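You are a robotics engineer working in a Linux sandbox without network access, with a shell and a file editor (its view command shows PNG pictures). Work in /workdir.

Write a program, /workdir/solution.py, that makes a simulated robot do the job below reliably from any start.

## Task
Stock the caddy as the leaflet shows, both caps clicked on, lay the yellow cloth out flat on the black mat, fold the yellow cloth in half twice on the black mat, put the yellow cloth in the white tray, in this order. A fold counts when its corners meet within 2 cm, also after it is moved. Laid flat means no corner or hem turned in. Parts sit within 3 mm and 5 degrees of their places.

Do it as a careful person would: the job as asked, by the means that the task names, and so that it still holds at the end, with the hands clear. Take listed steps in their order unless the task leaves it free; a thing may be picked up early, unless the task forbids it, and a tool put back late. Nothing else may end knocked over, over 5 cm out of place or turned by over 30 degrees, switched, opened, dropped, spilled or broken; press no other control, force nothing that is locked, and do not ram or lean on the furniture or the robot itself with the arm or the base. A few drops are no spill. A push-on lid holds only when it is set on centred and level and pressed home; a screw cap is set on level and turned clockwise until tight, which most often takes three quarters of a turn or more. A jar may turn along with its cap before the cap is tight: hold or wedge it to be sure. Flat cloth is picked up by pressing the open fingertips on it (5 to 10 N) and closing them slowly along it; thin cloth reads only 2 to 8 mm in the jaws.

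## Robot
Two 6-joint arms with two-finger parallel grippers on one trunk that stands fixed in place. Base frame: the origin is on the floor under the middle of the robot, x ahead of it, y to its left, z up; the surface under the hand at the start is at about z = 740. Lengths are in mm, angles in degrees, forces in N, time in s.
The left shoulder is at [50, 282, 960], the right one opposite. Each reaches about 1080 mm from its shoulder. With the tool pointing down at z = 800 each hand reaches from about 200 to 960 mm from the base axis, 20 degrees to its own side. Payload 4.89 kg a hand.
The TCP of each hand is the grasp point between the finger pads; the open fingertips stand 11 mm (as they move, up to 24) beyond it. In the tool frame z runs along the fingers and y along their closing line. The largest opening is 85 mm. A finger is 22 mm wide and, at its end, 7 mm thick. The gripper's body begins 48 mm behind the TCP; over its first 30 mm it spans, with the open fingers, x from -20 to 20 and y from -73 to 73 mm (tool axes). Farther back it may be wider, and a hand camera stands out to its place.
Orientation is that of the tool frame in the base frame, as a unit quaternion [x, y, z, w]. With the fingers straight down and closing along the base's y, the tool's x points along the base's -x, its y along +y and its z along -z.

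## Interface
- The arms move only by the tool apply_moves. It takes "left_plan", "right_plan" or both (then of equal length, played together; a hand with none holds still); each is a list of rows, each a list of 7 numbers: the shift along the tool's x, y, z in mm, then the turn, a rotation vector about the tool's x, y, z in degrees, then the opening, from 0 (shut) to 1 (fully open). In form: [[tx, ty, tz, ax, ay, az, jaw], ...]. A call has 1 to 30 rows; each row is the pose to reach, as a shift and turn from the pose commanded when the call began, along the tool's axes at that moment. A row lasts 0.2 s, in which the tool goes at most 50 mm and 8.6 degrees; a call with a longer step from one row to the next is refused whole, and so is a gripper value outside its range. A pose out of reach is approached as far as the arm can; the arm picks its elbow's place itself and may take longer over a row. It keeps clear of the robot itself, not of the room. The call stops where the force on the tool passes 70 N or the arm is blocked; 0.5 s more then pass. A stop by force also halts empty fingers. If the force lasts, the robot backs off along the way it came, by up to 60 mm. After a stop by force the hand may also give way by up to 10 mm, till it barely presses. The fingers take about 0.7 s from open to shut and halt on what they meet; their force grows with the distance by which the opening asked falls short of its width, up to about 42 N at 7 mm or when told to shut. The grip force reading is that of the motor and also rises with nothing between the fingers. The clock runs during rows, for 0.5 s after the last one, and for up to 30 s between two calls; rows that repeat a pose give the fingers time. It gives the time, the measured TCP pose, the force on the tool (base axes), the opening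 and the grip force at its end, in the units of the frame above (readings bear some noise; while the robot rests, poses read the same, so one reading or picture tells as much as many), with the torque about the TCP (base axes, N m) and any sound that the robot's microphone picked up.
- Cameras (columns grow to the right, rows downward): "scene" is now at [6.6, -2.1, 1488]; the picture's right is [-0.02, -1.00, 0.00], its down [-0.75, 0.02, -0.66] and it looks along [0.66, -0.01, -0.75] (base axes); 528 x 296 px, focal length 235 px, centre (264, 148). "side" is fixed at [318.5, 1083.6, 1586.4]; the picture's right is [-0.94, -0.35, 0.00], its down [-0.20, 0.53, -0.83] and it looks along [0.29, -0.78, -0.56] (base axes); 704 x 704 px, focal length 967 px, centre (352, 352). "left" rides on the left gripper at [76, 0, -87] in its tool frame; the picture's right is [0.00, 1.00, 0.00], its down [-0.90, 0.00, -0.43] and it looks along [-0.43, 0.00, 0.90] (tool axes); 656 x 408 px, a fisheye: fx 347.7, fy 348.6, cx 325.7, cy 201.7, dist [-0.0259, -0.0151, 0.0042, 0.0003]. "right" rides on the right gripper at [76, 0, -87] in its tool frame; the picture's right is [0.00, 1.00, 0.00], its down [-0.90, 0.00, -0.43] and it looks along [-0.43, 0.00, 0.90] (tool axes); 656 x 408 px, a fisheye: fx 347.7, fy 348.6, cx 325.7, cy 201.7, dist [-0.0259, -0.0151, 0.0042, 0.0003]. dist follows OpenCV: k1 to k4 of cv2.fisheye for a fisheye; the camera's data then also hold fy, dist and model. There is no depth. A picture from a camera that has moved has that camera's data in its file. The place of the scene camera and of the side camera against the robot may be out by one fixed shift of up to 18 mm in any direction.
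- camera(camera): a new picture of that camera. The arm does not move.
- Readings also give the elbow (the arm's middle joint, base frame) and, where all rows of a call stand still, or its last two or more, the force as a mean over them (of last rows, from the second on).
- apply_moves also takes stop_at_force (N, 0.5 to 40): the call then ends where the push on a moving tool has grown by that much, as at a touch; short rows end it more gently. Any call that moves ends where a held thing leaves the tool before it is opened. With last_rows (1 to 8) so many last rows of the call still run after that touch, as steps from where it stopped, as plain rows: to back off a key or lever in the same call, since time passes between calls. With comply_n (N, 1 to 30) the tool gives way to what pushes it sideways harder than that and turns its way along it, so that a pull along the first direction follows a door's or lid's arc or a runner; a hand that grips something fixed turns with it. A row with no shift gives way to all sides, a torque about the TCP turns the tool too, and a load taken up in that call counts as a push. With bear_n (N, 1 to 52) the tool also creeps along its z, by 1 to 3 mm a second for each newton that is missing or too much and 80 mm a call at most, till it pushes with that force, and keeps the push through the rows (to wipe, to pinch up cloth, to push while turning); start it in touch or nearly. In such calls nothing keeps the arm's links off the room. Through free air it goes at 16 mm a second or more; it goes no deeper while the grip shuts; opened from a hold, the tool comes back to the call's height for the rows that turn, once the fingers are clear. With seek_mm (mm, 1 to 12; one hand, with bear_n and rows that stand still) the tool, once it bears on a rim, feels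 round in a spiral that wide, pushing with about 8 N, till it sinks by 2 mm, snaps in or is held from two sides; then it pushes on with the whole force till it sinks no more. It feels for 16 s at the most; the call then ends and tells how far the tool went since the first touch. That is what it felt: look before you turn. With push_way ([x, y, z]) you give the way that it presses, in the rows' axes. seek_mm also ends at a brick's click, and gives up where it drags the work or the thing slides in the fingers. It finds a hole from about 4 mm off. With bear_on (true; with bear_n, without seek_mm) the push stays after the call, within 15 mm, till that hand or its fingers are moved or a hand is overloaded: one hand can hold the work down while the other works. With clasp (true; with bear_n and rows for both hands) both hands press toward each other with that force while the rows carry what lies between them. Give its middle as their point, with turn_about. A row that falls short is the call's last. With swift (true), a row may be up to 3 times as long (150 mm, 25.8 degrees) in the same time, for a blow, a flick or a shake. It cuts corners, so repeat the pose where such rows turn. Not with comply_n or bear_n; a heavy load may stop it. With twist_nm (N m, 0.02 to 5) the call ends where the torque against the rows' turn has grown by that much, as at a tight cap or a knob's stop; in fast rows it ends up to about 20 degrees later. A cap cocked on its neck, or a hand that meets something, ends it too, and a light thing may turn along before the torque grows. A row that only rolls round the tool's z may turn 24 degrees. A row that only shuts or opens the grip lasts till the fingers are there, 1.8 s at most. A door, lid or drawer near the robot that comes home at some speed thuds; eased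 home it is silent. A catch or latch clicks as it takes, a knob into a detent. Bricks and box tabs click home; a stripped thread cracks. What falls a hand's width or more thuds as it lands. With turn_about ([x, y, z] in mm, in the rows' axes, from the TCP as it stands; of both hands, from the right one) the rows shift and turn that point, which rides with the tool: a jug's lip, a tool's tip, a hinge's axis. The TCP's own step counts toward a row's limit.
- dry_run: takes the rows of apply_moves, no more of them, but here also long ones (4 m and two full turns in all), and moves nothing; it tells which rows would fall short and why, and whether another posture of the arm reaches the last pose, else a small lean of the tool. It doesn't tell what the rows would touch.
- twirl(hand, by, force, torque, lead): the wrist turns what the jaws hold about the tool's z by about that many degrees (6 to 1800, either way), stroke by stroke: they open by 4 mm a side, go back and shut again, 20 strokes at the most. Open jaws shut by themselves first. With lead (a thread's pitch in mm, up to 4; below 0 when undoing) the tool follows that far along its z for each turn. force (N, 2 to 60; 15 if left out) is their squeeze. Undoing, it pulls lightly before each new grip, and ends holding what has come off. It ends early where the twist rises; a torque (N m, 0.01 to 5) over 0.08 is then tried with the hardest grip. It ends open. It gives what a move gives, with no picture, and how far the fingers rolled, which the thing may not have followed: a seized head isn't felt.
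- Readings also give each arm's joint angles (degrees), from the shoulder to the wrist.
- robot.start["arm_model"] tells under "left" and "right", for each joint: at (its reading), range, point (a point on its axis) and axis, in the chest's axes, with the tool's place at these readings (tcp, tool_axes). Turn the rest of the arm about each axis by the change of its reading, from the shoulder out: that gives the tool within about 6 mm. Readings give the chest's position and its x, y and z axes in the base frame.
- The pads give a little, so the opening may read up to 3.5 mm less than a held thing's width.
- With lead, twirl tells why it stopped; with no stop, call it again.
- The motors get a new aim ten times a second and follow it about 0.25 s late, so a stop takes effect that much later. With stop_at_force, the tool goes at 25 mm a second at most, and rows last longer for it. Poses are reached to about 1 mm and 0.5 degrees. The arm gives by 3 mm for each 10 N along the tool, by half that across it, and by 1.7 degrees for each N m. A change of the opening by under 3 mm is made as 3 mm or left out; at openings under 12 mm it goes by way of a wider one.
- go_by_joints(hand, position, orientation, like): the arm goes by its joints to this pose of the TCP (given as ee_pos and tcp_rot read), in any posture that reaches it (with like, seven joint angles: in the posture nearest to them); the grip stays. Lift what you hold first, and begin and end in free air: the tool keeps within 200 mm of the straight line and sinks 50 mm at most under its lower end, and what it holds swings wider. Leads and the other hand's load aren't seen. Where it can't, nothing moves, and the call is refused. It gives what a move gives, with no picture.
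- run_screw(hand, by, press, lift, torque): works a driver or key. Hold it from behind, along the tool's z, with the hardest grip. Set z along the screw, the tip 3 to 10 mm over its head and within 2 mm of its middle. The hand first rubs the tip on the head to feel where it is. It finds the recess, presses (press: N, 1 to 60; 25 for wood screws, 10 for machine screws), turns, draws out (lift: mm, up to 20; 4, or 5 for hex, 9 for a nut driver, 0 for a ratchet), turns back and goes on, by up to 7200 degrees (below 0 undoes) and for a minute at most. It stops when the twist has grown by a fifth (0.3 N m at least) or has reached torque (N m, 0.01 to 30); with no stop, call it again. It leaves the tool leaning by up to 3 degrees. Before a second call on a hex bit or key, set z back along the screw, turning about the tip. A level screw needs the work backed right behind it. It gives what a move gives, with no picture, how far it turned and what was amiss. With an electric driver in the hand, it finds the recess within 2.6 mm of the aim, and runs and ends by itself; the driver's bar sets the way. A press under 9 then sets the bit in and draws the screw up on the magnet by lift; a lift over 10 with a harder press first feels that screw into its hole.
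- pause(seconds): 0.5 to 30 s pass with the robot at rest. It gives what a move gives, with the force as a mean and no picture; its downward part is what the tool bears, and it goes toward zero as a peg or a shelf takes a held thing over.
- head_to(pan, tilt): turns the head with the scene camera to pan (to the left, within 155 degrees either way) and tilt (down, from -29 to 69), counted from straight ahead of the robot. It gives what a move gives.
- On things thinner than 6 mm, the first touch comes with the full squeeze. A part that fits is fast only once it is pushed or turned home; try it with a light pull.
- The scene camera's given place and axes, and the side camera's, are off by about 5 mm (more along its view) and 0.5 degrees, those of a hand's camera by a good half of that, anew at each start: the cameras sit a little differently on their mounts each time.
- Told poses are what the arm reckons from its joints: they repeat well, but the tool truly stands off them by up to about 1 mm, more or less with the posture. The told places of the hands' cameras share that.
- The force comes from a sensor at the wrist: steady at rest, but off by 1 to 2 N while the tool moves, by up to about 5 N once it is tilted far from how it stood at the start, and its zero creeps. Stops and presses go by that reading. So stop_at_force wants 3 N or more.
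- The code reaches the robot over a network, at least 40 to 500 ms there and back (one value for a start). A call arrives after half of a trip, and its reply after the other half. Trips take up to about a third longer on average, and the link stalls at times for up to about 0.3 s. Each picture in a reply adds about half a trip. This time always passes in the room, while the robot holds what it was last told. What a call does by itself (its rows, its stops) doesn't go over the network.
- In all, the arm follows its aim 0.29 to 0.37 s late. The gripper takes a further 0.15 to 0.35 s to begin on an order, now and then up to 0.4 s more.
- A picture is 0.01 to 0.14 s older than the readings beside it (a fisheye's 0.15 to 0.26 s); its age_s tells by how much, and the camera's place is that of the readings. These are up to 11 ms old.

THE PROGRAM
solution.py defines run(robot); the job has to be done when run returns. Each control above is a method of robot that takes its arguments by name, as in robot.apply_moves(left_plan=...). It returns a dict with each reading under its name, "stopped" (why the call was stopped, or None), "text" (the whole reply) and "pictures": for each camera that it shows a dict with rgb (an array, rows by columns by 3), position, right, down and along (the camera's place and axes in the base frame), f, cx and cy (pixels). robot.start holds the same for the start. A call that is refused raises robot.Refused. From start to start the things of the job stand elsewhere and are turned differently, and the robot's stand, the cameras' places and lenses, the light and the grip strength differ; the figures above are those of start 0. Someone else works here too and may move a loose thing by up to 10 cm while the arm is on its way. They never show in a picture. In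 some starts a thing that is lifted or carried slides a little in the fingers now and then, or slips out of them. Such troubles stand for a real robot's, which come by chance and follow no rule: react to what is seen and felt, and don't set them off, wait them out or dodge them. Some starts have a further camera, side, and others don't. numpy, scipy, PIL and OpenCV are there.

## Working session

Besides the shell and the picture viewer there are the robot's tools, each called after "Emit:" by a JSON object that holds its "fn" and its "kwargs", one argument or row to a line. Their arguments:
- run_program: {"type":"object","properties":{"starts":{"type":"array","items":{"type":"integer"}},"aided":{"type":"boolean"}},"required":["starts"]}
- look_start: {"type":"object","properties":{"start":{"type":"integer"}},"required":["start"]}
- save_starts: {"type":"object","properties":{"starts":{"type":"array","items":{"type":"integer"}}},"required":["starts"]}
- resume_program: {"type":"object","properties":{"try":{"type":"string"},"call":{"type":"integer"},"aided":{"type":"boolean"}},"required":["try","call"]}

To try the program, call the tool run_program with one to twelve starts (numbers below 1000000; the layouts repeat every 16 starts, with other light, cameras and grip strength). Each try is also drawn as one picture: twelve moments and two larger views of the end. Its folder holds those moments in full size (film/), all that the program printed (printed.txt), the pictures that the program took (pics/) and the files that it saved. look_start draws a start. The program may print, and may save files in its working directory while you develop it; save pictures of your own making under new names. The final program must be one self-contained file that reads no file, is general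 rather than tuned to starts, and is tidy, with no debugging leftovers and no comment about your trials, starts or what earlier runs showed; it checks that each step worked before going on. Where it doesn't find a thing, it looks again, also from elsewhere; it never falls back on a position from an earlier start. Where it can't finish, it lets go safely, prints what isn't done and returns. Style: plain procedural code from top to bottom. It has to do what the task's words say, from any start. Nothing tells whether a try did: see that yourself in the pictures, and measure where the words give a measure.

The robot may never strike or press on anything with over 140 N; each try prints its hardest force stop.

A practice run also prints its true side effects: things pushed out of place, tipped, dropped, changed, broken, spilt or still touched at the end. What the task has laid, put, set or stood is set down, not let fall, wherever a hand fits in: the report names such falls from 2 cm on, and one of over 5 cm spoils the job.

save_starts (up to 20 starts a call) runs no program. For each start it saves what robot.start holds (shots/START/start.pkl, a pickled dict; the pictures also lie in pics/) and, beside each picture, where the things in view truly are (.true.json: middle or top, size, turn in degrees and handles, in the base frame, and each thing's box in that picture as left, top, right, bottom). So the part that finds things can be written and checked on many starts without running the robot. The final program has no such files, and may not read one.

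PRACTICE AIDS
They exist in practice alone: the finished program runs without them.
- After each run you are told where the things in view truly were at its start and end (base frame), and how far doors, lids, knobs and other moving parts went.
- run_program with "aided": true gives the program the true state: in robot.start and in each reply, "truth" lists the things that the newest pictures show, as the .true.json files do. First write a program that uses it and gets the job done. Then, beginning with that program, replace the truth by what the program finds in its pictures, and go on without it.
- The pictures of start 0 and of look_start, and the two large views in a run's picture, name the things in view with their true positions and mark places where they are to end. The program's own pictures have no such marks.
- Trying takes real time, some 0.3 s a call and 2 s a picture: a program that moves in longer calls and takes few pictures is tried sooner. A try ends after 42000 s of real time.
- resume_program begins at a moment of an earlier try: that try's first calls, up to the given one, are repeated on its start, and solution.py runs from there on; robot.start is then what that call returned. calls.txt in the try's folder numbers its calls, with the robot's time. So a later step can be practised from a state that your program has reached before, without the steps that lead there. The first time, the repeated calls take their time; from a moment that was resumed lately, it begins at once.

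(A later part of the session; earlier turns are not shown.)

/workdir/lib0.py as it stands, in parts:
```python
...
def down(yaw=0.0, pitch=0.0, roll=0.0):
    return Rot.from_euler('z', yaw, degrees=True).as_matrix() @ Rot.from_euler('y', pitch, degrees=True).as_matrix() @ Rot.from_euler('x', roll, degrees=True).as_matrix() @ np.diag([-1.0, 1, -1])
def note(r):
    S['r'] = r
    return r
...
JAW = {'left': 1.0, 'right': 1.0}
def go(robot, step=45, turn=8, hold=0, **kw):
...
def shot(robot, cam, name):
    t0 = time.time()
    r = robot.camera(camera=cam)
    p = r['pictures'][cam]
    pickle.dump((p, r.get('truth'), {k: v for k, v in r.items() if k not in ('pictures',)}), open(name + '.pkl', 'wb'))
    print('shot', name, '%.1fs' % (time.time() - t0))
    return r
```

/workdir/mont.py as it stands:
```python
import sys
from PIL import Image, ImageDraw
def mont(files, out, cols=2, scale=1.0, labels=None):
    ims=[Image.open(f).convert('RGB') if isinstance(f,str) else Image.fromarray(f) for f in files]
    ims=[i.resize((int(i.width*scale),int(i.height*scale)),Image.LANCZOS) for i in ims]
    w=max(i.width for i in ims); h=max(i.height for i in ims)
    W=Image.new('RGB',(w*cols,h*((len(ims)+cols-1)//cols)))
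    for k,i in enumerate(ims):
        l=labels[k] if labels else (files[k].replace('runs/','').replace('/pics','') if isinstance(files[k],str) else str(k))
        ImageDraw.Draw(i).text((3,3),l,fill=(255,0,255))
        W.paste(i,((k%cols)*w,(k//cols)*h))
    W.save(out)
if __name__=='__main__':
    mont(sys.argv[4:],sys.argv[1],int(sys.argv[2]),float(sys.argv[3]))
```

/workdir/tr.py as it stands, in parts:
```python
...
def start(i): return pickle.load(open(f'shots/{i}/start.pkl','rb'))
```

View /workdir/v/m.png

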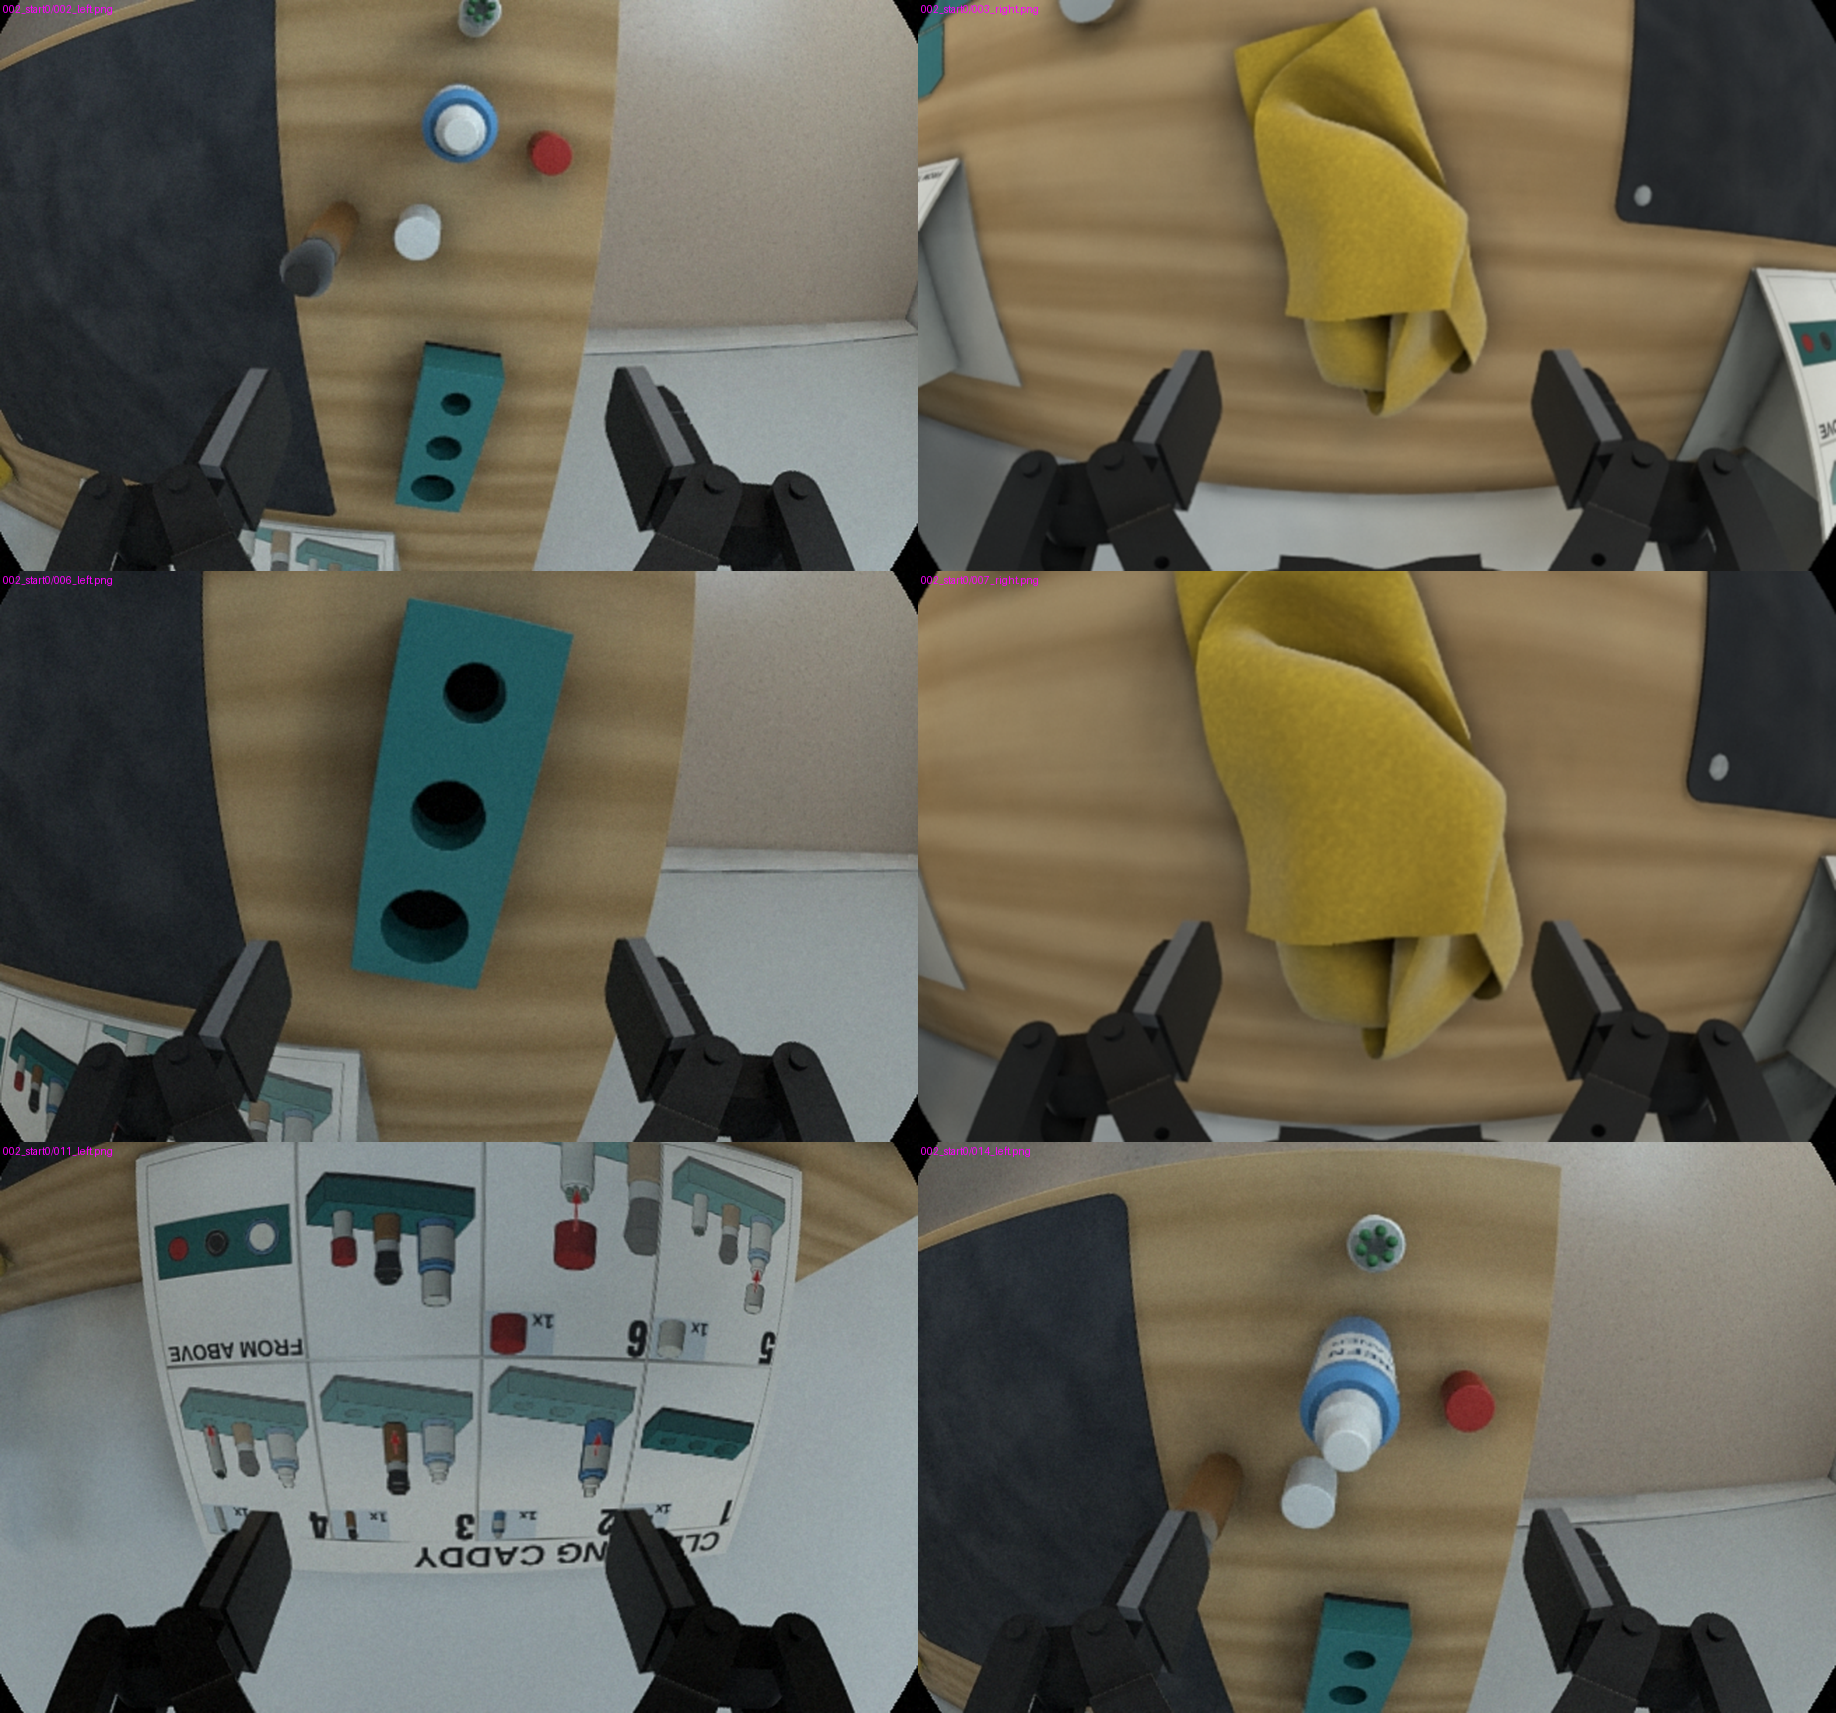

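```bash
cd /workdir; cat > kin.py <<'E'
import numpy as np, pickle
from scipy.spatial.transform import Rotation as Rot
ST=pickle.load(open('/workdir/shots/0/start.pkl','rb'))
AM=ST['arm_model']; CH=np.array(ST['chest position'])
J=[0,1,3,4,5,6]
def fk(h,q):
    m=AM[h]; R=np.eye(3); t=np.zeros(3); pts=[]; axes=[]
    for k,j in enumerate(J):
        p=R@np.array(m['point'][j])+t; a=R@np.array(m['axis'][j]); a/=np.linalg.norm(a)
        pts.append(p+CH); axes.append(a)
        D=Rot.from_rotvec(a*np.radians(q[k]-m['at'][j])).as_matrix()
        R=D@R; t=D@(t-p)+p
    return R@np.array(m['tcp'])+t+CH, R@np.array(m['tool_axes']).T, np.array(pts), np.array(axes)
def ik(h,p,R,q0=None,it=40):
    q=np.array([AM[h]['at'][j] for j in J]) if q0 is None else np.array(q0,float)
    for _ in range(it):
        tp,tR,pts,ax=fk(h,q)
        e=np.r_[p-tp,200*Rot.from_matrix(R@tR.T).as_rotvec()]
        if np.linalg.norm(e)<0.2: break
        Jm=np.vstack([np.cross(ax,tp-pts).T,200*ax.T])
        dq=np.degrees(np.linalg.solve(Jm.T@Jm+100*np.eye(6),Jm.T@e))
        q+=dq*min(1,15/np.abs(dq).max())
    return q,np.linalg.norm(e)
def path(h,poses,q=None,n=10):
    q=np.array([AM[h]['at'][j] for j in J]) if q is None else q
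    for p,R in poses:
        p0,R0,_,_=fk(h,q); w=Rot.from_matrix(R0.T@R).as_rotvec()
        for k in range(1,n+1):
            q,e=ik(h,p0+(np.array(p)-p0)*k/n,R0@Rot.from_rotvec(w*k/n).as_matrix(),q)
    return q,e
def aim(az,dip,roll=0):
    # fingers point to azimuth az, dip degrees below level; roll 0: camera underneath (as from tool-down pitched forward); 180: camera above
    return Rot.from_euler('z',az,degrees=True).as_matrix()@Rot.from_euler('y',-(90-dip),degrees=True).as_matrix()@np.diag([-1.,1,-1])@Rot.from_euler('z',roll,degrees=True).as_matrix()
if __name__=='__main__':
    np.set_printoptions(precision=0,suppress=True,linewidth=200)
    for p in ([550,0,1300],[500,-50,1300],[550,-50,1250],[600,-100,1280],[500,0,1350],[700,150,760],[850,150,760]):
        q,e=path('right',[(p,aim(0,90))]); print('right hold',p,q,round(e,1))
    for az in (0,-30,-50,-70,-90):
      for dip in (0,30):
        for roll in (0,90,-90):
            q,e=path('left',[([550,0,900],aim(az,90)),([550,0,900],aim(az,dip,roll))]); tp,R,pts,ax=fk('left',q)
            print(az,dip,roll,q,round(e,1),pts[2:].ravel())
E
python3 kin.py
```

```text
right hold [550, 0, 1300] [29. 28. 31. 58. 90. 29.] 0.0
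right hold [500, -50, 1300] [27. 14. 50. 64. 90. 27.] 0.1
right hold [550, -50, 1250] [24. 18. 54. 71. 90. 24.] 0.0
right hold [600, -100, 1280] [18. 22. 43. 65. 90. 18.] 0.1
right hold [500, 0, 1350] [31. 27. 22. 49. 90. 31.] 0.0
right hold [700, 150, 760] [ 33.  64.  48. 112.  90.  33.] 0.1
right hold [850, 150, 760] [28. 82. 13. 98. 89. 28.] 36.6
0 0 0 [ 43.  59. 105. 255. 133.   0.] 0.1 [ 320.  164. 1178.  395.   92.  800.  308.    0.  800.  408.    0.  900.]
0 0 90 [ 43.  59. 105. 255. 133. -90.] 0.0 [ 320.  164. 1178.  395.   92.  800.  308.   -0.  800.  408.    0.  900.]
0 0 -90 [ 43.  59. 105. 255. 133.  90.] 0.1 [ 320.  164. 1178.  395.   92.  800.  308.    0.  800.  408.    0.  900.]
0 30 0 [ 41.  38. 117. 207. 125.  23.] 0.0 [ 252.  245. 1296.  378.  136.  942.  294.   40.  942.  427.    0.  971.]
0 30 90 [ 41.  38. 117. 207. 125. -67.] 0.0 [ 252.  245. 1296.  378.  136.  942.  294.   40.  942.  427.   -0.  971.]
0 30 -90 [ 41.  38. 117. 207. 125. 113.] 0.0 [ 252.  245. 1296.  378.  136.  942.  294.   40.  941.  427.    0.  971.]
-30 0 0 [ 28.  57. 118. 266.  88.   0.] 0.0 [ 372.  248. 1191.  400.  233.  800.  340.  121.  800.  427.   71.  900.]
-30 0 90 [ 28.  57. 118. 266.  88. -90.] 0.1 [ 372.  248. 1191.  399.  233.  800.  340.  121.  800.  427.   71.  900.]
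-30 0 -90 [ 28.  57. 118. 266.  88.  90.] 0.1 [ 372.  248. 1191.  399.  233.  800.  340.  121.  800.  427.   71.  900.]
-30 30 0 [ 28.  35. 126. 222.  88.  -1.] 0.0 [ 274.  299. 1306.  384.  240.  934.  324.  128.  934.  443.   62.  971.]
-30 30 90 [ 28.  35. 126. 222.  88. -91.] 0.0 [ 274.  299. 1306.  384.  240.  935.  324.  128.  934.  443.   62.  971.]
-30 30 -90 [ 28.  35. 126. 222.  88.  89.] 0.0 [ 274.  298. 1306.  384.  240.  934.  324.  128.  934.  443.   62.  971.]
-50 0 0 [ 16.  57. 119. 266.  56.   0.] 0.1 [ 401.  316. 1191.  429.  308.  800.  394.  185.  800.  459.  109.  900.]
-50 0 90 [ 16.  57. 119. 266.  56. -90.] 0.1 [ 401.  316. 1191.  429.  308.  800.  394.  185.  800.  459.  109.  900.]
-50 0 -90 [ 16.  57. 119. 266.  56.  90.] 0.0 [ 401.  316. 1191.  429.  308.  800.  394.  185.  800.  459.  109.  900.]
-50 30 0 [ 18.  34. 127. 218.  63. -17.] 0.0 [ 286.  338. 1311.  402.  299.  938.  362.  178.  938.  471.   94.  971.]
-50 30 90 [  18.   34.  127.  218.   63. -107.] 0.0 [ 286.  338. 1311.  402.  299.  938.  362.  178.  938.  471.   94.  971.]
-50 30 -90 [ 18.  34. 127. 218.  63.  73.] 0.0 [ 286.  338. 1311.  402.  299.  938.  362.  178.  938.  471.   94.  971.]
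-70 0 0 [  8.  58. 112. 260.  28.   0.] 0.0 [ 416.  363. 1186.  485.  353.  800.  467.  227.  800.  501.  134.  900.]
-70 0 90 [  8.  58. 112. 260.  28. -90.] 0.0 [ 416.  363. 1186.  485.  353.  800.  467.  227.  800.  501.  134.  900.]
-70 0 -90 [  8.  58. 112. 260.  28.  90.] 0.1 [ 416.  363. 1186.  485.  353.  800.  467.  227.  800.  501.  134.  900.]
-70 30 0 [ 12.  33. 125. 200.  42. -39.] 0.0 [ 285.  366. 1316.  431.  336.  954.  406.  212.  954.  508.  116.  971.]
-70 30 90 [  12.   33.  125.  200.   42. -129.] 0.0 [ 285.  366. 1316.  431.  336.  954.  406.  212.  954.  508.  116.  971.]
-70 30 -90 [ 12.  33. 125. 200.  42.  51.] 0.1 [ 285.  366. 1316.  431.  336.  954.  406.  212.  954.  508.  116.  971.]
-90 0 0 [  5.  61. 100. 250.   5.  -0.] 0.1 [ 428.  380. 1169.  561.  369.  800.  549.  242.  800.  550.  142.  900.]
-90 0 90 [  5.  61. 100. 250.   5. -90.] 0.1 [ 428.  380. 1169.  561.  369.  800.  549.  242.  800.  550.  142.  900.]
-90 0 -90 [  5.  61. 100. 250.   5.  89.] 0.2 [ 428.  380. 1169.  560.  369.  800.  549.  242.  800.  550.  142.  900.]
-90 30 0 [  9.  30. 118. 163.  31. -73.] 0.0 [ 268.  381. 1328.  474.  350.  996.  454.  224.  996.  550.  123.  971.]
-90 30 90 [   9.   30.  118.  163.   31. -163.] 0.1 [ 268.  381. 1328.  473.  350.  996.  454.  224.  996.  550.  123.  971.]
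-90 30 -90 [  9.  30. 118. 163.  31.  17.] 0.1 [ 268.  381. 1328.  474.  350.  996.  454.  224.  996.  550.  123.  971.]
```

```bash
cd /workdir; cat >> lib0.py <<'E'
def aim(az, dip, roll=0):
    return down(az, -(90 - dip)) @ Rot.from_euler('z', roll, degrees=True).as_matrix()
def cloth_truth(r):
    for t in r.get('truth') or []:
        if t['name'] == 'yellow cloth':
            print('   cloth', t['own_corners'], t['lies_open'], t['top_z'])
            return np.array(t['own_corners'])
def jaws(robot, h, seq, **kw):
    t0 = time.time()
    r = note(robot.apply_moves(**{h + '_plan': [[0, 0, 0, 0, 0, 0, float(j)] for j in seq]}, **kw))
    JAW[h] = seq[-1]
    print('jaws', '%.1fs' % (time.time() - t0), 't', r['time_s'], r['stopped'], r[h + '_ee_pos'], r[h + '_force'], r[h + '_width'], r[h + '_finger_force'])
    return r
E
cat lib0.py > solution.py; cat >> solution.py <<'E'

def run(robot):
    note(robot.start)
    C = cloth_truth(robot.start)
    c = C[3] + (C.mean(0) - C[3]) * 0.25
    go(robot, left=([400, 260, 1000], aim(-40, 50), 1), right=([c[0], c[1], 830], down(), 0.5))
    go(robot, left=([330, 200, 1100], aim(-45, 25), 1), right=([c[0], c[1], 778], down(), 0.5))
    shot(robot, 'right', 'a')
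    r = jaws(robot, 'right', [.5, .5], bear_n=7); print(r['text'])
    jaws(robot, 'right', [.4, .3, .2, .1, 0, 0], bear_n=7)
    shot(robot, 'right', 'b')
    go(robot, right=([c[0] - 50, c[1], 1100], down(), 0))
    go(robot, right=([580, -60, 1280], down(), 0))
    cloth_truth(shot(robot, 'left', 'c')); shot(robot, 'scene', 'd'); shot(robot, 'side', 'e'); shot(robot, 'right', 'f')
    go(robot, right=(None, down(60), 0), turn=22)
    cloth_truth(shot(robot, 'left', 'g'))
    cloth_truth(shot(robot, 'left', 'h'))
    robot.pause(seconds=0.5)
    cloth_truth(shot(robot, 'left', 'i'))
E
```

```text
(no output)
```

Emit:
{"fn": "run_program", "kwargs": {
  "starts": [0,2],
  "aided": true
}}

```text
start 0: the program ran to its end; ended at 19 s after 17 calls; force stops 0; side effects: polish cloth is still touched; picture: runs/003_start0/film.png
truly, at the start (base frame, mm): cleaning caddy middle [786.0, 333.0, 756.0], turned 168.0 degrees; screen spray middle [548.0, 345.0, 792.0], turned -125.0 degrees; dusting brush middle [615.0, 269.0, 787.0], turned -102.0 degrees; swab tube middle [493.0, 355.0, 773.0], turned 165.0 degrees; spray cap middle [620.0, 320.0, 754.0], turned 44.0 degrees; swab tube top middle [571.0, 399.0, 750.0], turned -161.0 degrees; yellow cloth middle [924.0, -416.0, 759.0], its own corners [[915.0, -433.0, 741.0], [1016.0, -378.0, 741.0], [949.0, -463.0, 773.0], [812.0, -466.0, 741.0]], 23% lying open; black mat top [683.0, -21.0, 742.0], turned -91.0 degrees; white tray top [604.0, -384.0, 744.0], turned -91.0 degrees; white tray middle [604.0, -384.0, 752.0], turned -91.0 degrees; bit packet middle [669.0, -566.0, 748.0], turned -5.0 degrees; pick tin middle [764.0, -568.0, 748.0], turned -91.0 degrees; battery packet middle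 [549.0, -563.0, 748.0], turned 2.0 degrees; teal kit box inner wall middle [641.0, -689.0, 741.0], turned to -0.0 degrees (shut 90.0, open 0.0); teal kit box wall top middle [640.0, -718.0, 741.0], turned to -0.0 degrees (shut 90.0, open 0.0); teal kit box front wall middle [640.0, -747.0, 741.0], turned to -0.0 degrees (shut 90.0, open 0.0)
truly, at the end (base frame, mm): cleaning caddy middle [786.0, 333.0, 756.0], turned 168.0 degrees; screen spray middle [548.0, 345.0, 792.0], turned -125.0 degrees; dusting brush middle [615.0, 269.0, 787.0], turned -102.0 degrees; swab tube middle [493.0, 355.0, 773.0], turned 165.0 degrees; spray cap middle [620.0, 320.0, 754.0], turned 44.0 degrees; swab tube top middle [571.0, 399.0, 750.0], turned -161.0 degrees; yellow cloth middle [586.0, -53.0, 1077.0], its own corners [[552.0, -79.0, 902.0], [573.0, -54.0, 953.0], [654.0, -18.0, 1200.0], [567.0, -82.0, 1078.0]], 13% lying open; black mat top [683.0, -21.0, 742.0], turned -91.0 degrees; white tray top [604.0, -384.0, 744.0], turned -91.0 degrees
truly, parts that move: teal kit box inner wall turns from 90 (shut) to 0 (open) degrees: -0 at the start, -0 to -0 on the way, -0 at the end; teal kit box wall top turns from 90 (shut) to 0 (open) degrees: -0 at the start, -0 to -0 on the way, -0 at the end; teal kit box front wall turns from 90 (shut) to 0 (open) degrees: -0 at the start, -0 to -0 on the way, -0 at the end; teal kit box left front ear turns from 90 (shut) to 0 (open) degrees: -0 at the start, -0 to -0 on the way, -0 at the end
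   cloth [[915.0, -433.0, 741.0], [1016.0, -378.0, 741.0], [949.0, -463.0, 773.0], [812.0, -466.0, 741.0]] 0.23 798.0
go 7 rows 2.9s t 2.3 None [] ('left', [399.5, 259.0, 999.6], [2.0, -1.5, -0.7], 85.2) ('right', [839.7, -458.8, 829.8], [0.3, 0.3, 0.0], 42.5)
go 4 rows 1.6s t 3.7 None [] ('left', [355.2, 221.3, 1064.9], [2.1, -1.4, -1.2], 85.2) ('right', [839.5, -457.8, 791.9], [0.3, 0.4, -0.2], 42.5)
shot a 1.0s
jaws 1.1s t 5.3 None [839.5, -457.7, 785.3] [0.0, 0.1, 0.3] 42.5 0.1
time_s: 5.3
left_ee_pos: [355.5, 221.3, 1064.8]
left_tcp_rot: [0.323, 0.822, -0.175, 0.436]
left_force: [2.2, -1.5, -1.2]
left_mean force: [2.29, -1.49, -1.29]
left_ft_torque: [0.05, 0.15, -0.07]
left_width: 85.2
left_finger_force: 0.0
left_joint angles: [-34.0, -67.9, 0.0, 150.7, 100.6, 36.0, -67.8]
left_elbow: [-263.1, 194.0, 1120.2]
right_ee_pos: [839.5, -457.7, 785.3]
right_tcp_rot: [0.0, 1.0, 0.0, 0.001]
right_force: [0.0, 0.1, 0.3]
right_mean force: [0.36, 0.12, 0.09]
right_ft_torque: [-0.01, 0.0, 0.03]
right_width: 42.5
right_finger_force: 0.1
right_joint angles: [-12.7, 51.1, 0.0, 69.5, 120.7, 90.0, -12.7]
right_elbow: [383.8, -486.1, 1227.2]
right joints allow a turn about the tool's z of: [180.0, -160.0]
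chest position: [0.0, -0.0, 959.9]
chest axes: [[1.0, 0.0, 0.0], [0.0, 1.0, 0.0], [0.0, 0.0, 1.0]]
head pan, tilt: [-1.3, 48.5]
jaws 7.8s t 7.6 None [839.6, -457.9, 780.0] [0.4, -0.4, 0.2] 1.5 41.8
shot b 2.4s
go 8 rows 11.0s t 10.4 None [] ('right', [790.2, -458.4, 1099.8], [-0.1, -0.1, -0.3], 1.5)
go 11 rows 9.4s t 13.4 None [] ('right', [579.5, -60.4, 1280.6], [0.5, -0.4, -0.7], 1.5)
shot c 1.5s
   cloth [[548.0, -64.0, 903.0], [574.0, -22.0, 960.0], [636.0, -114.0, 1201.0], [579.0, -66.0, 1081.0]] 0.12 1258.0
shot d 1.4s
shot e 1.8s
shot f 2.0s
go 3 rows 5.4s t 16.4 None [] ('right', [579.4, -60.8, 1280.4], [0.2, -0.3, -0.8], 1.2)
shot g 1.6s
   cloth [[590.0, -85.0, 901.0], [562.0, -69.0, 959.0], [648.0, -9.0, 1199.0], [595.0, -74.0, 1080.0]] 0.11 1257.0
shot h 2.0s
   cloth [[580.0, -92.0, 903.0], [547.0, -39.0, 957.0], [655.0, -28.0, 1201.0], [582.0, -65.0, 1077.0]] 0.13 1257.0
shot i 1.6s
   cloth [[553.0, -77.0, 902.0], [568.0, -52.0, 953.0], [653.0, -16.0, 1199.0], [567.0, -81.0, 1078.0]] 0.12 1257.0

start 2: the program ran to its end; ended at 29 s after 17 calls; force stops 0; side effects: none; picture: runs/003_start2/film.png
truly, at the start (base frame, mm): cleaning caddy middle [677.0, 258.0, 758.0], turned 86.0 degrees; screen spray middle [513.0, 321.0, 792.0], turned 173.0 degrees; dusting brush middle [488.0, 430.0, 787.0], turned -172.0 degrees; swab tube middle [534.0, 393.0, 773.0], turned 75.0 degrees; spray cap middle [438.0, 427.0, 754.0], turned 144.0 degrees; swab tube top middle [859.0, 337.0, 750.0], turned -33.0 degrees; yellow cloth middle [823.0, -295.0, 760.0], its own corners [[805.0, -305.0, 741.0], [910.0, -273.0, 742.0], [814.0, -351.0, 761.0], [718.0, -346.0, 741.0]], 20% lying open; black mat top [618.0, -2.0, 742.0], turned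 -94.0 degrees; white tray top [523.0, -361.0, 744.0], turned -94.0 degrees; white tray middle [523.0, -361.0, 752.0], turned -94.0 degrees; battery packet middle [461.0, -537.0, 748.0], turned -1.0 degrees
truly, at the end (base frame, mm): cleaning caddy middle [677.0, 258.0, 758.0], turned 86.0 degrees; screen spray middle [513.0, 321.0, 792.0], turned 173.0 degrees; dusting brush middle [488.0, 430.0, 787.0], turned -172.0 degrees; swab tube middle [534.0, 393.0, 773.0], turned 75.0 degrees; spray cap middle [438.0, 427.0, 754.0], turned 144.0 degrees; swab tube top middle [859.0, 337.0, 750.0], turned -33.0 degrees; yellow cloth middle [821.0, -299.0, 758.0], its own corners [[805.0, -310.0, 741.0], [910.0, -272.0, 742.0], [816.0, -358.0, 751.0], [719.0, -356.0, 741.0]], 20% lying open; black mat top [618.0, -2.0, 742.0], turned -94.0 degrees; white tray top [523.0, -361.0, 744.0], turned -94.0 degrees
truly, parts that move: teal kit box inner wall turns from 90 (shut) to 0 (open) degrees: -0 at the start, -0 to -0 on the way, -0 at the end; teal kit box left front ear turns from 90 (shut) to 0 (open) degrees: -0 at the start, -0 to -0 on the way, -0 at the end; teal kit box wall top turns from 90 (shut) to 0 (open) degrees: -0 at the start, -0 to -0 on the way, -0 at the end
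   cloth [[805.0, -305.0, 741.0], [910.0, -273.0, 742.0], [814.0, -351.0, 761.0], [718.0, -346.0, 741.0]] 0.2 797.0
go 8 rows 2.5s t 2.4 None [] ('left', [400.2, 259.4, 1000.1], [-1.4, 0.3, 0.2], 85.1) ('right', [741.7, -339.6, 830.9], [-0.3, -0.2, 0.1], 42.8)
go 4 rows 2.6s t 3.9 None [] ('left', [355.1, 221.7, 1064.3], [-2.2, 0.5, 0.6], 85.1) ('right', [741.5, -338.8, 790.9], [0.4, 0.1, 0.2], 42.8)
shot a 1.6s
jaws 4.2s t 5.6 None [741.4, -338.7, 785.1] [0.0, -0.1, 0.3] 42.8 0.1
time_s: 5.6
left_ee_pos: [355.2, 221.6, 1064.3]
left_tcp_rot: [0.322, 0.821, -0.175, 0.437]
left_force: [-2.6, 0.6, 0.4]
left_mean force: [-2.46, 0.53, 0.54]
left_ft_torque: [-0.02, -0.19, 0.17]
left_width: 85.1
left_finger_force: 0.0
left_joint angles: [-34.5, -68.6, 0.0, 150.7, 99.6, 35.7, -68.4]
left_elbow: [-261.9, 190.0, 1115.0]
right_ee_pos: [741.4, -338.7, 785.1]
right_tcp_rot: [0.0, 1.0, 0.0, 0.0]
right_force: [0.0, -0.1, 0.3]
right_mean force: [0.21, -0.09, 0.23]
right_ft_torque: [0.03, 0.0, 0.01]
right_width: 42.8
right_finger_force: 0.1
right_joint angles: [-4.5, 40.5, 0.0, 90.3, 130.8, 90.0, -4.5]
right_elbow: [336.0, -434.9, 1283.0]
right joints allow a turn about the tool's z of: [180.0, -170.0]
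chest position: [-0.1, -0.1, 959.9]
chest axes: [[1.0, 0.0, 0.0], [0.0, 1.0, 0.0], [0.0, 0.0, 1.0]]
head pan, tilt: [3.9, 52.0]
jaws 65.1s t 18.1 None [741.7, -339.0, 768.9] [1.3, 0.0, 6.7] 0.0 8.9
shot b 2.4s
go 8 rows 9.7s t 20.9 None [] ('right', [692.5, -339.1, 1096.4], [0.0, 0.0, -0.2], 0.0)
go 8 rows 4.8s t 23.4 None [] ('right', [580.0, -59.3, 1280.7], [0.3, -0.2, -0.2], 0.0)
shot c 1.3s
   cloth [[805.0, -310.0, 741.0], [910.0, -272.0, 742.0], [816.0, -358.0, 751.0], [719.0, -356.0, 741.0]] 0.2 797.0
shot d 0.9s
shot e 1.3s
shot f 1.4s
go 3 rows 2.4s t 26.5 None [] ('right', [580.3, -59.8, 1280.6], [-0.2, -0.2, 0.2], 0.0)
shot g 0.9s
   cloth [[805.0, -310.0, 741.0], [910.0, -272.0, 742.0], [816.0, -358.0, 751.0], [719.0, -356.0, 741.0]] 0.2 797.0
shot h 1.0s
   cloth [[805.0, -310.0, 741.0], [910.0, -272.0, 742.0], [816.0, -358.0, 751.0], [719.0, -356.0, 741.0]] 0.2 797.0
shot i 1.0s
   cloth [[805.0, -310.0, 741.0], [910.0, -272.0, 742.0], [816.0, -358.0, 751.0], [719.0, -356.0, 741.0]] 0.2 797.0
```

```bash
cd /workdir; ls runs; for d in runs/00[34]*; do grep -E "^(go|jaws|shot|   cloth)" $d/printed.txt; stat -c '%y %n' $d/*.pkl $d/film.png; done
```

```text
002_start0
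003_start0
003_start2
   cloth [[915.0, -433.0, 741.0], [1016.0, -378.0, 741.0], [949.0, -463.0, 773.0], [812.0, -466.0, 741.0]] 0.23 798.0
go 7 rows 2.9s t 2.3 None [] ('left', [399.5, 259.0, 999.6], [2.0, -1.5, -0.7], 85.2) ('right', [839.7, -458.8, 829.8], [0.3, 0.3, 0.0], 42.5)
go 4 rows 1.6s t 3.7 None [] ('left', [355.2, 221.3, 1064.9], [2.1, -1.4, -1.2], 85.2) ('right', [839.5, -457.8, 791.9], [0.3, 0.4, -0.2], 42.5)
shot a 1.0s
jaws 1.1s t 5.3 None [839.5, -457.7, 785.3] [0.0, 0.1, 0.3] 42.5 0.1
jaws 7.8s t 7.6 None [839.6, -457.9, 780.0] [0.4, -0.4, 0.2] 1.5 41.8
shot b 2.4s
go 8 rows 11.0s t 10.4 None [] ('right', [790.2, -458.4, 1099.8], [-0.1, -0.1, -0.3], 1.5)
go 11 rows 9.4s t 13.4 None [] ('right', [579.5, -60.4, 1280.6], [0.5, -0.4, -0.7], 1.5)
shot c 1.5s
   cloth [[548.0, -64.0, 903.0], [574.0, -22.0, 960.0], [636.0, -114.0, 1201.0], [579.0, -66.0, 1081.0]] 0.12 1258.0
shot d 1.4s
shot e 1.8s
shot f 2.0s
go 3 rows 5.4s t 16.4 None [] ('right', [579.4, -60.8, 1280.4], [0.2, -0.3, -0.8], 1.2)
shot g 1.6s
   cloth [[590.0, -85.0, 901.0], [562.0, -69.0, 959.0], [648.0, -9.0, 1199.0], [595.0, -74.0, 1080.0]] 0.11 1257.0
shot h 2.0s
   cloth [[580.0, -92.0, 903.0], [547.0, -39.0, 957.0], [655.0, -28.0, 1201.0], [582.0, -65.0, 1077.0]] 0.13 1257.0
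shot i 1.6s
   cloth [[553.0, -77.0, 902.0], [568.0, -52.0, 953.0], [653.0, -16.0, 1199.0], [567.0, -81.0, 1078.0]] 0.12 1257.0
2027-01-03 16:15:21.989726928 +0000 runs/003_start0/a.pkl
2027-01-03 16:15:33.253364992 +0000 runs/003_start0/b.pkl
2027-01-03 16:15:55.071121343 +0000 runs/003_start0/c.pkl
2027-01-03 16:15:56.423247118 +0000 runs/003_start0/d.pkl
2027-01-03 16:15:58.212359374 +0000 runs/003_start0/e.pkl
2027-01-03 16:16:00.243768601 +0000 runs/003_start0/f.pkl
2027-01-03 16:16:07.243275051 +0000 runs/003_start0/g.pkl
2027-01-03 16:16:09.262058929 +0000 runs/003_start0/h.pkl
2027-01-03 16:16:15.492030943 +0000 runs/003_start0/i.pkl
1970-01-01 00:00:00.000000000 +0000 runs/003_start0/film.png
   cloth [[805.0, -305.0, 741.0], [910.0, -273.0, 742.0], [814.0, -351.0, 761.0], [718.0, -346.0, 741.0]] 0.2 797.0
go 8 rows 2.5s t 2.4 None [] ('left', [400.2, 259.4, 1000.1], [-1.4, 0.3, 0.2], 85.1) ('right', [741.7, -339.6, 830.9], [-0.3, -0.2, 0.1], 42.8)
go 4 rows 2.6s t 3.9 None [] ('left', [355.1, 221.7, 1064.3], [-2.2, 0.5, 0.6], 85.1) ('right', [741.5, -338.8, 790.9], [0.4, 0.1, 0.2], 42.8)
shot a 1.6s
jaws 4.2s t 5.6 None [741.4, -338.7, 785.1] [0.0, -0.1, 0.3] 42.8 0.1
jaws 65.1s t 18.1 None [741.7, -339.0, 768.9] [1.3, 0.0, 6.7] 0.0 8.9
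shot b 2.4s
go 8 rows 9.7s t 20.9 None [] ('right', [692.5, -339.1, 1096.4], [0.0, 0.0, -0.2], 0.0)
go 8 rows 4.8s t 23.4 None [] ('right', [580.0, -59.3, 1280.7], [0.3, -0.2, -0.2], 0.0)
shot c 1.3s
   cloth [[805.0, -310.0, 741.0], [910.0, -272.0, 742.0], [816.0, -358.0, 751.0], [719.0, -356.0, 741.0]] 0.2 797.0
shot d 0.9s
shot e 1.3s
shot f 1.4s
go 3 rows 2.4s t 26.5 None [] ('right', [580.3, -59.8, 1280.6], [-0.2, -0.2, 0.2], 0.0)
shot g 0.9s
   cloth [[805.0, -310.0, 741.0], [910.0, -272.0, 742.0], [816.0, -358.0, 751.0], [719.0, -356.0, 741.0]] 0.2 797.0
shot h 1.0s
   cloth [[805.0, -310.0, 741.0], [910.0, -272.0, 742.0], [816.0, -358.0, 751.0], [719.0, -356.0, 741.0]] 0.2 797.0
shot i 1.0s
   cloth [[805.0, -310.0, 741.0], [910.0, -272.0, 742.0], [816.0, -358.0, 751.0], [719.0, -356.0, 741.0]] 0.2 797.0
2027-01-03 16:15:24.633754318 +0000 runs/003_start2/a.pkl
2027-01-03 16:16:36.333383959 +0000 runs/003_start2/b.pkl
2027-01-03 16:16:52.055038786 +0000 runs/003_start2/c.pkl
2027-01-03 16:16:52.957929771 +0000 runs/003_start2/d.pkl
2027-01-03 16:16:54.294213762 +0000 runs/003_start2/e.pkl
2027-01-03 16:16:55.657316974 +0000 runs/003_start2/f.pkl
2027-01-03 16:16:58.944926522 +0000 runs/003_start2/g.pkl
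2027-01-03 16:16:59.988757368 +0000 runs/003_start2/h.pkl
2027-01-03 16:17:02.392560310 +0000 runs/003_start2/i.pkl
1970-01-01 00:00:00.000000000 +0000 runs/003_start2/film.png
```

```bash
cd /workdir; P=runs/003_start0/pics; Q=runs/003_start2/pics; ls $P $Q | grep png | tr '\n' ' '; python3 mont.py v/m.png 3 1 $(ls $P/*.png | grep -v /000_ | grep -v side) $(ls $Q/*right.png | grep -v /000_| head -2); cp $P/*[1-9]*_side.png v/s.png
```

```text
000_left.png 000_right.png 000_scene.png 000_side.png 003_right.png 007_right.png 011_left.png 012_scene.png 013_side.png 014_right.png 016_left.png 017_left.png 019_left.png 000_left.png 000_right.png 000_scene.png 000_side.png 003_right.png 008_right.png 012_left.png 013_scene.png 014_side.png 015_right.png 017_left.png 018_left.png 020_left.png 
```

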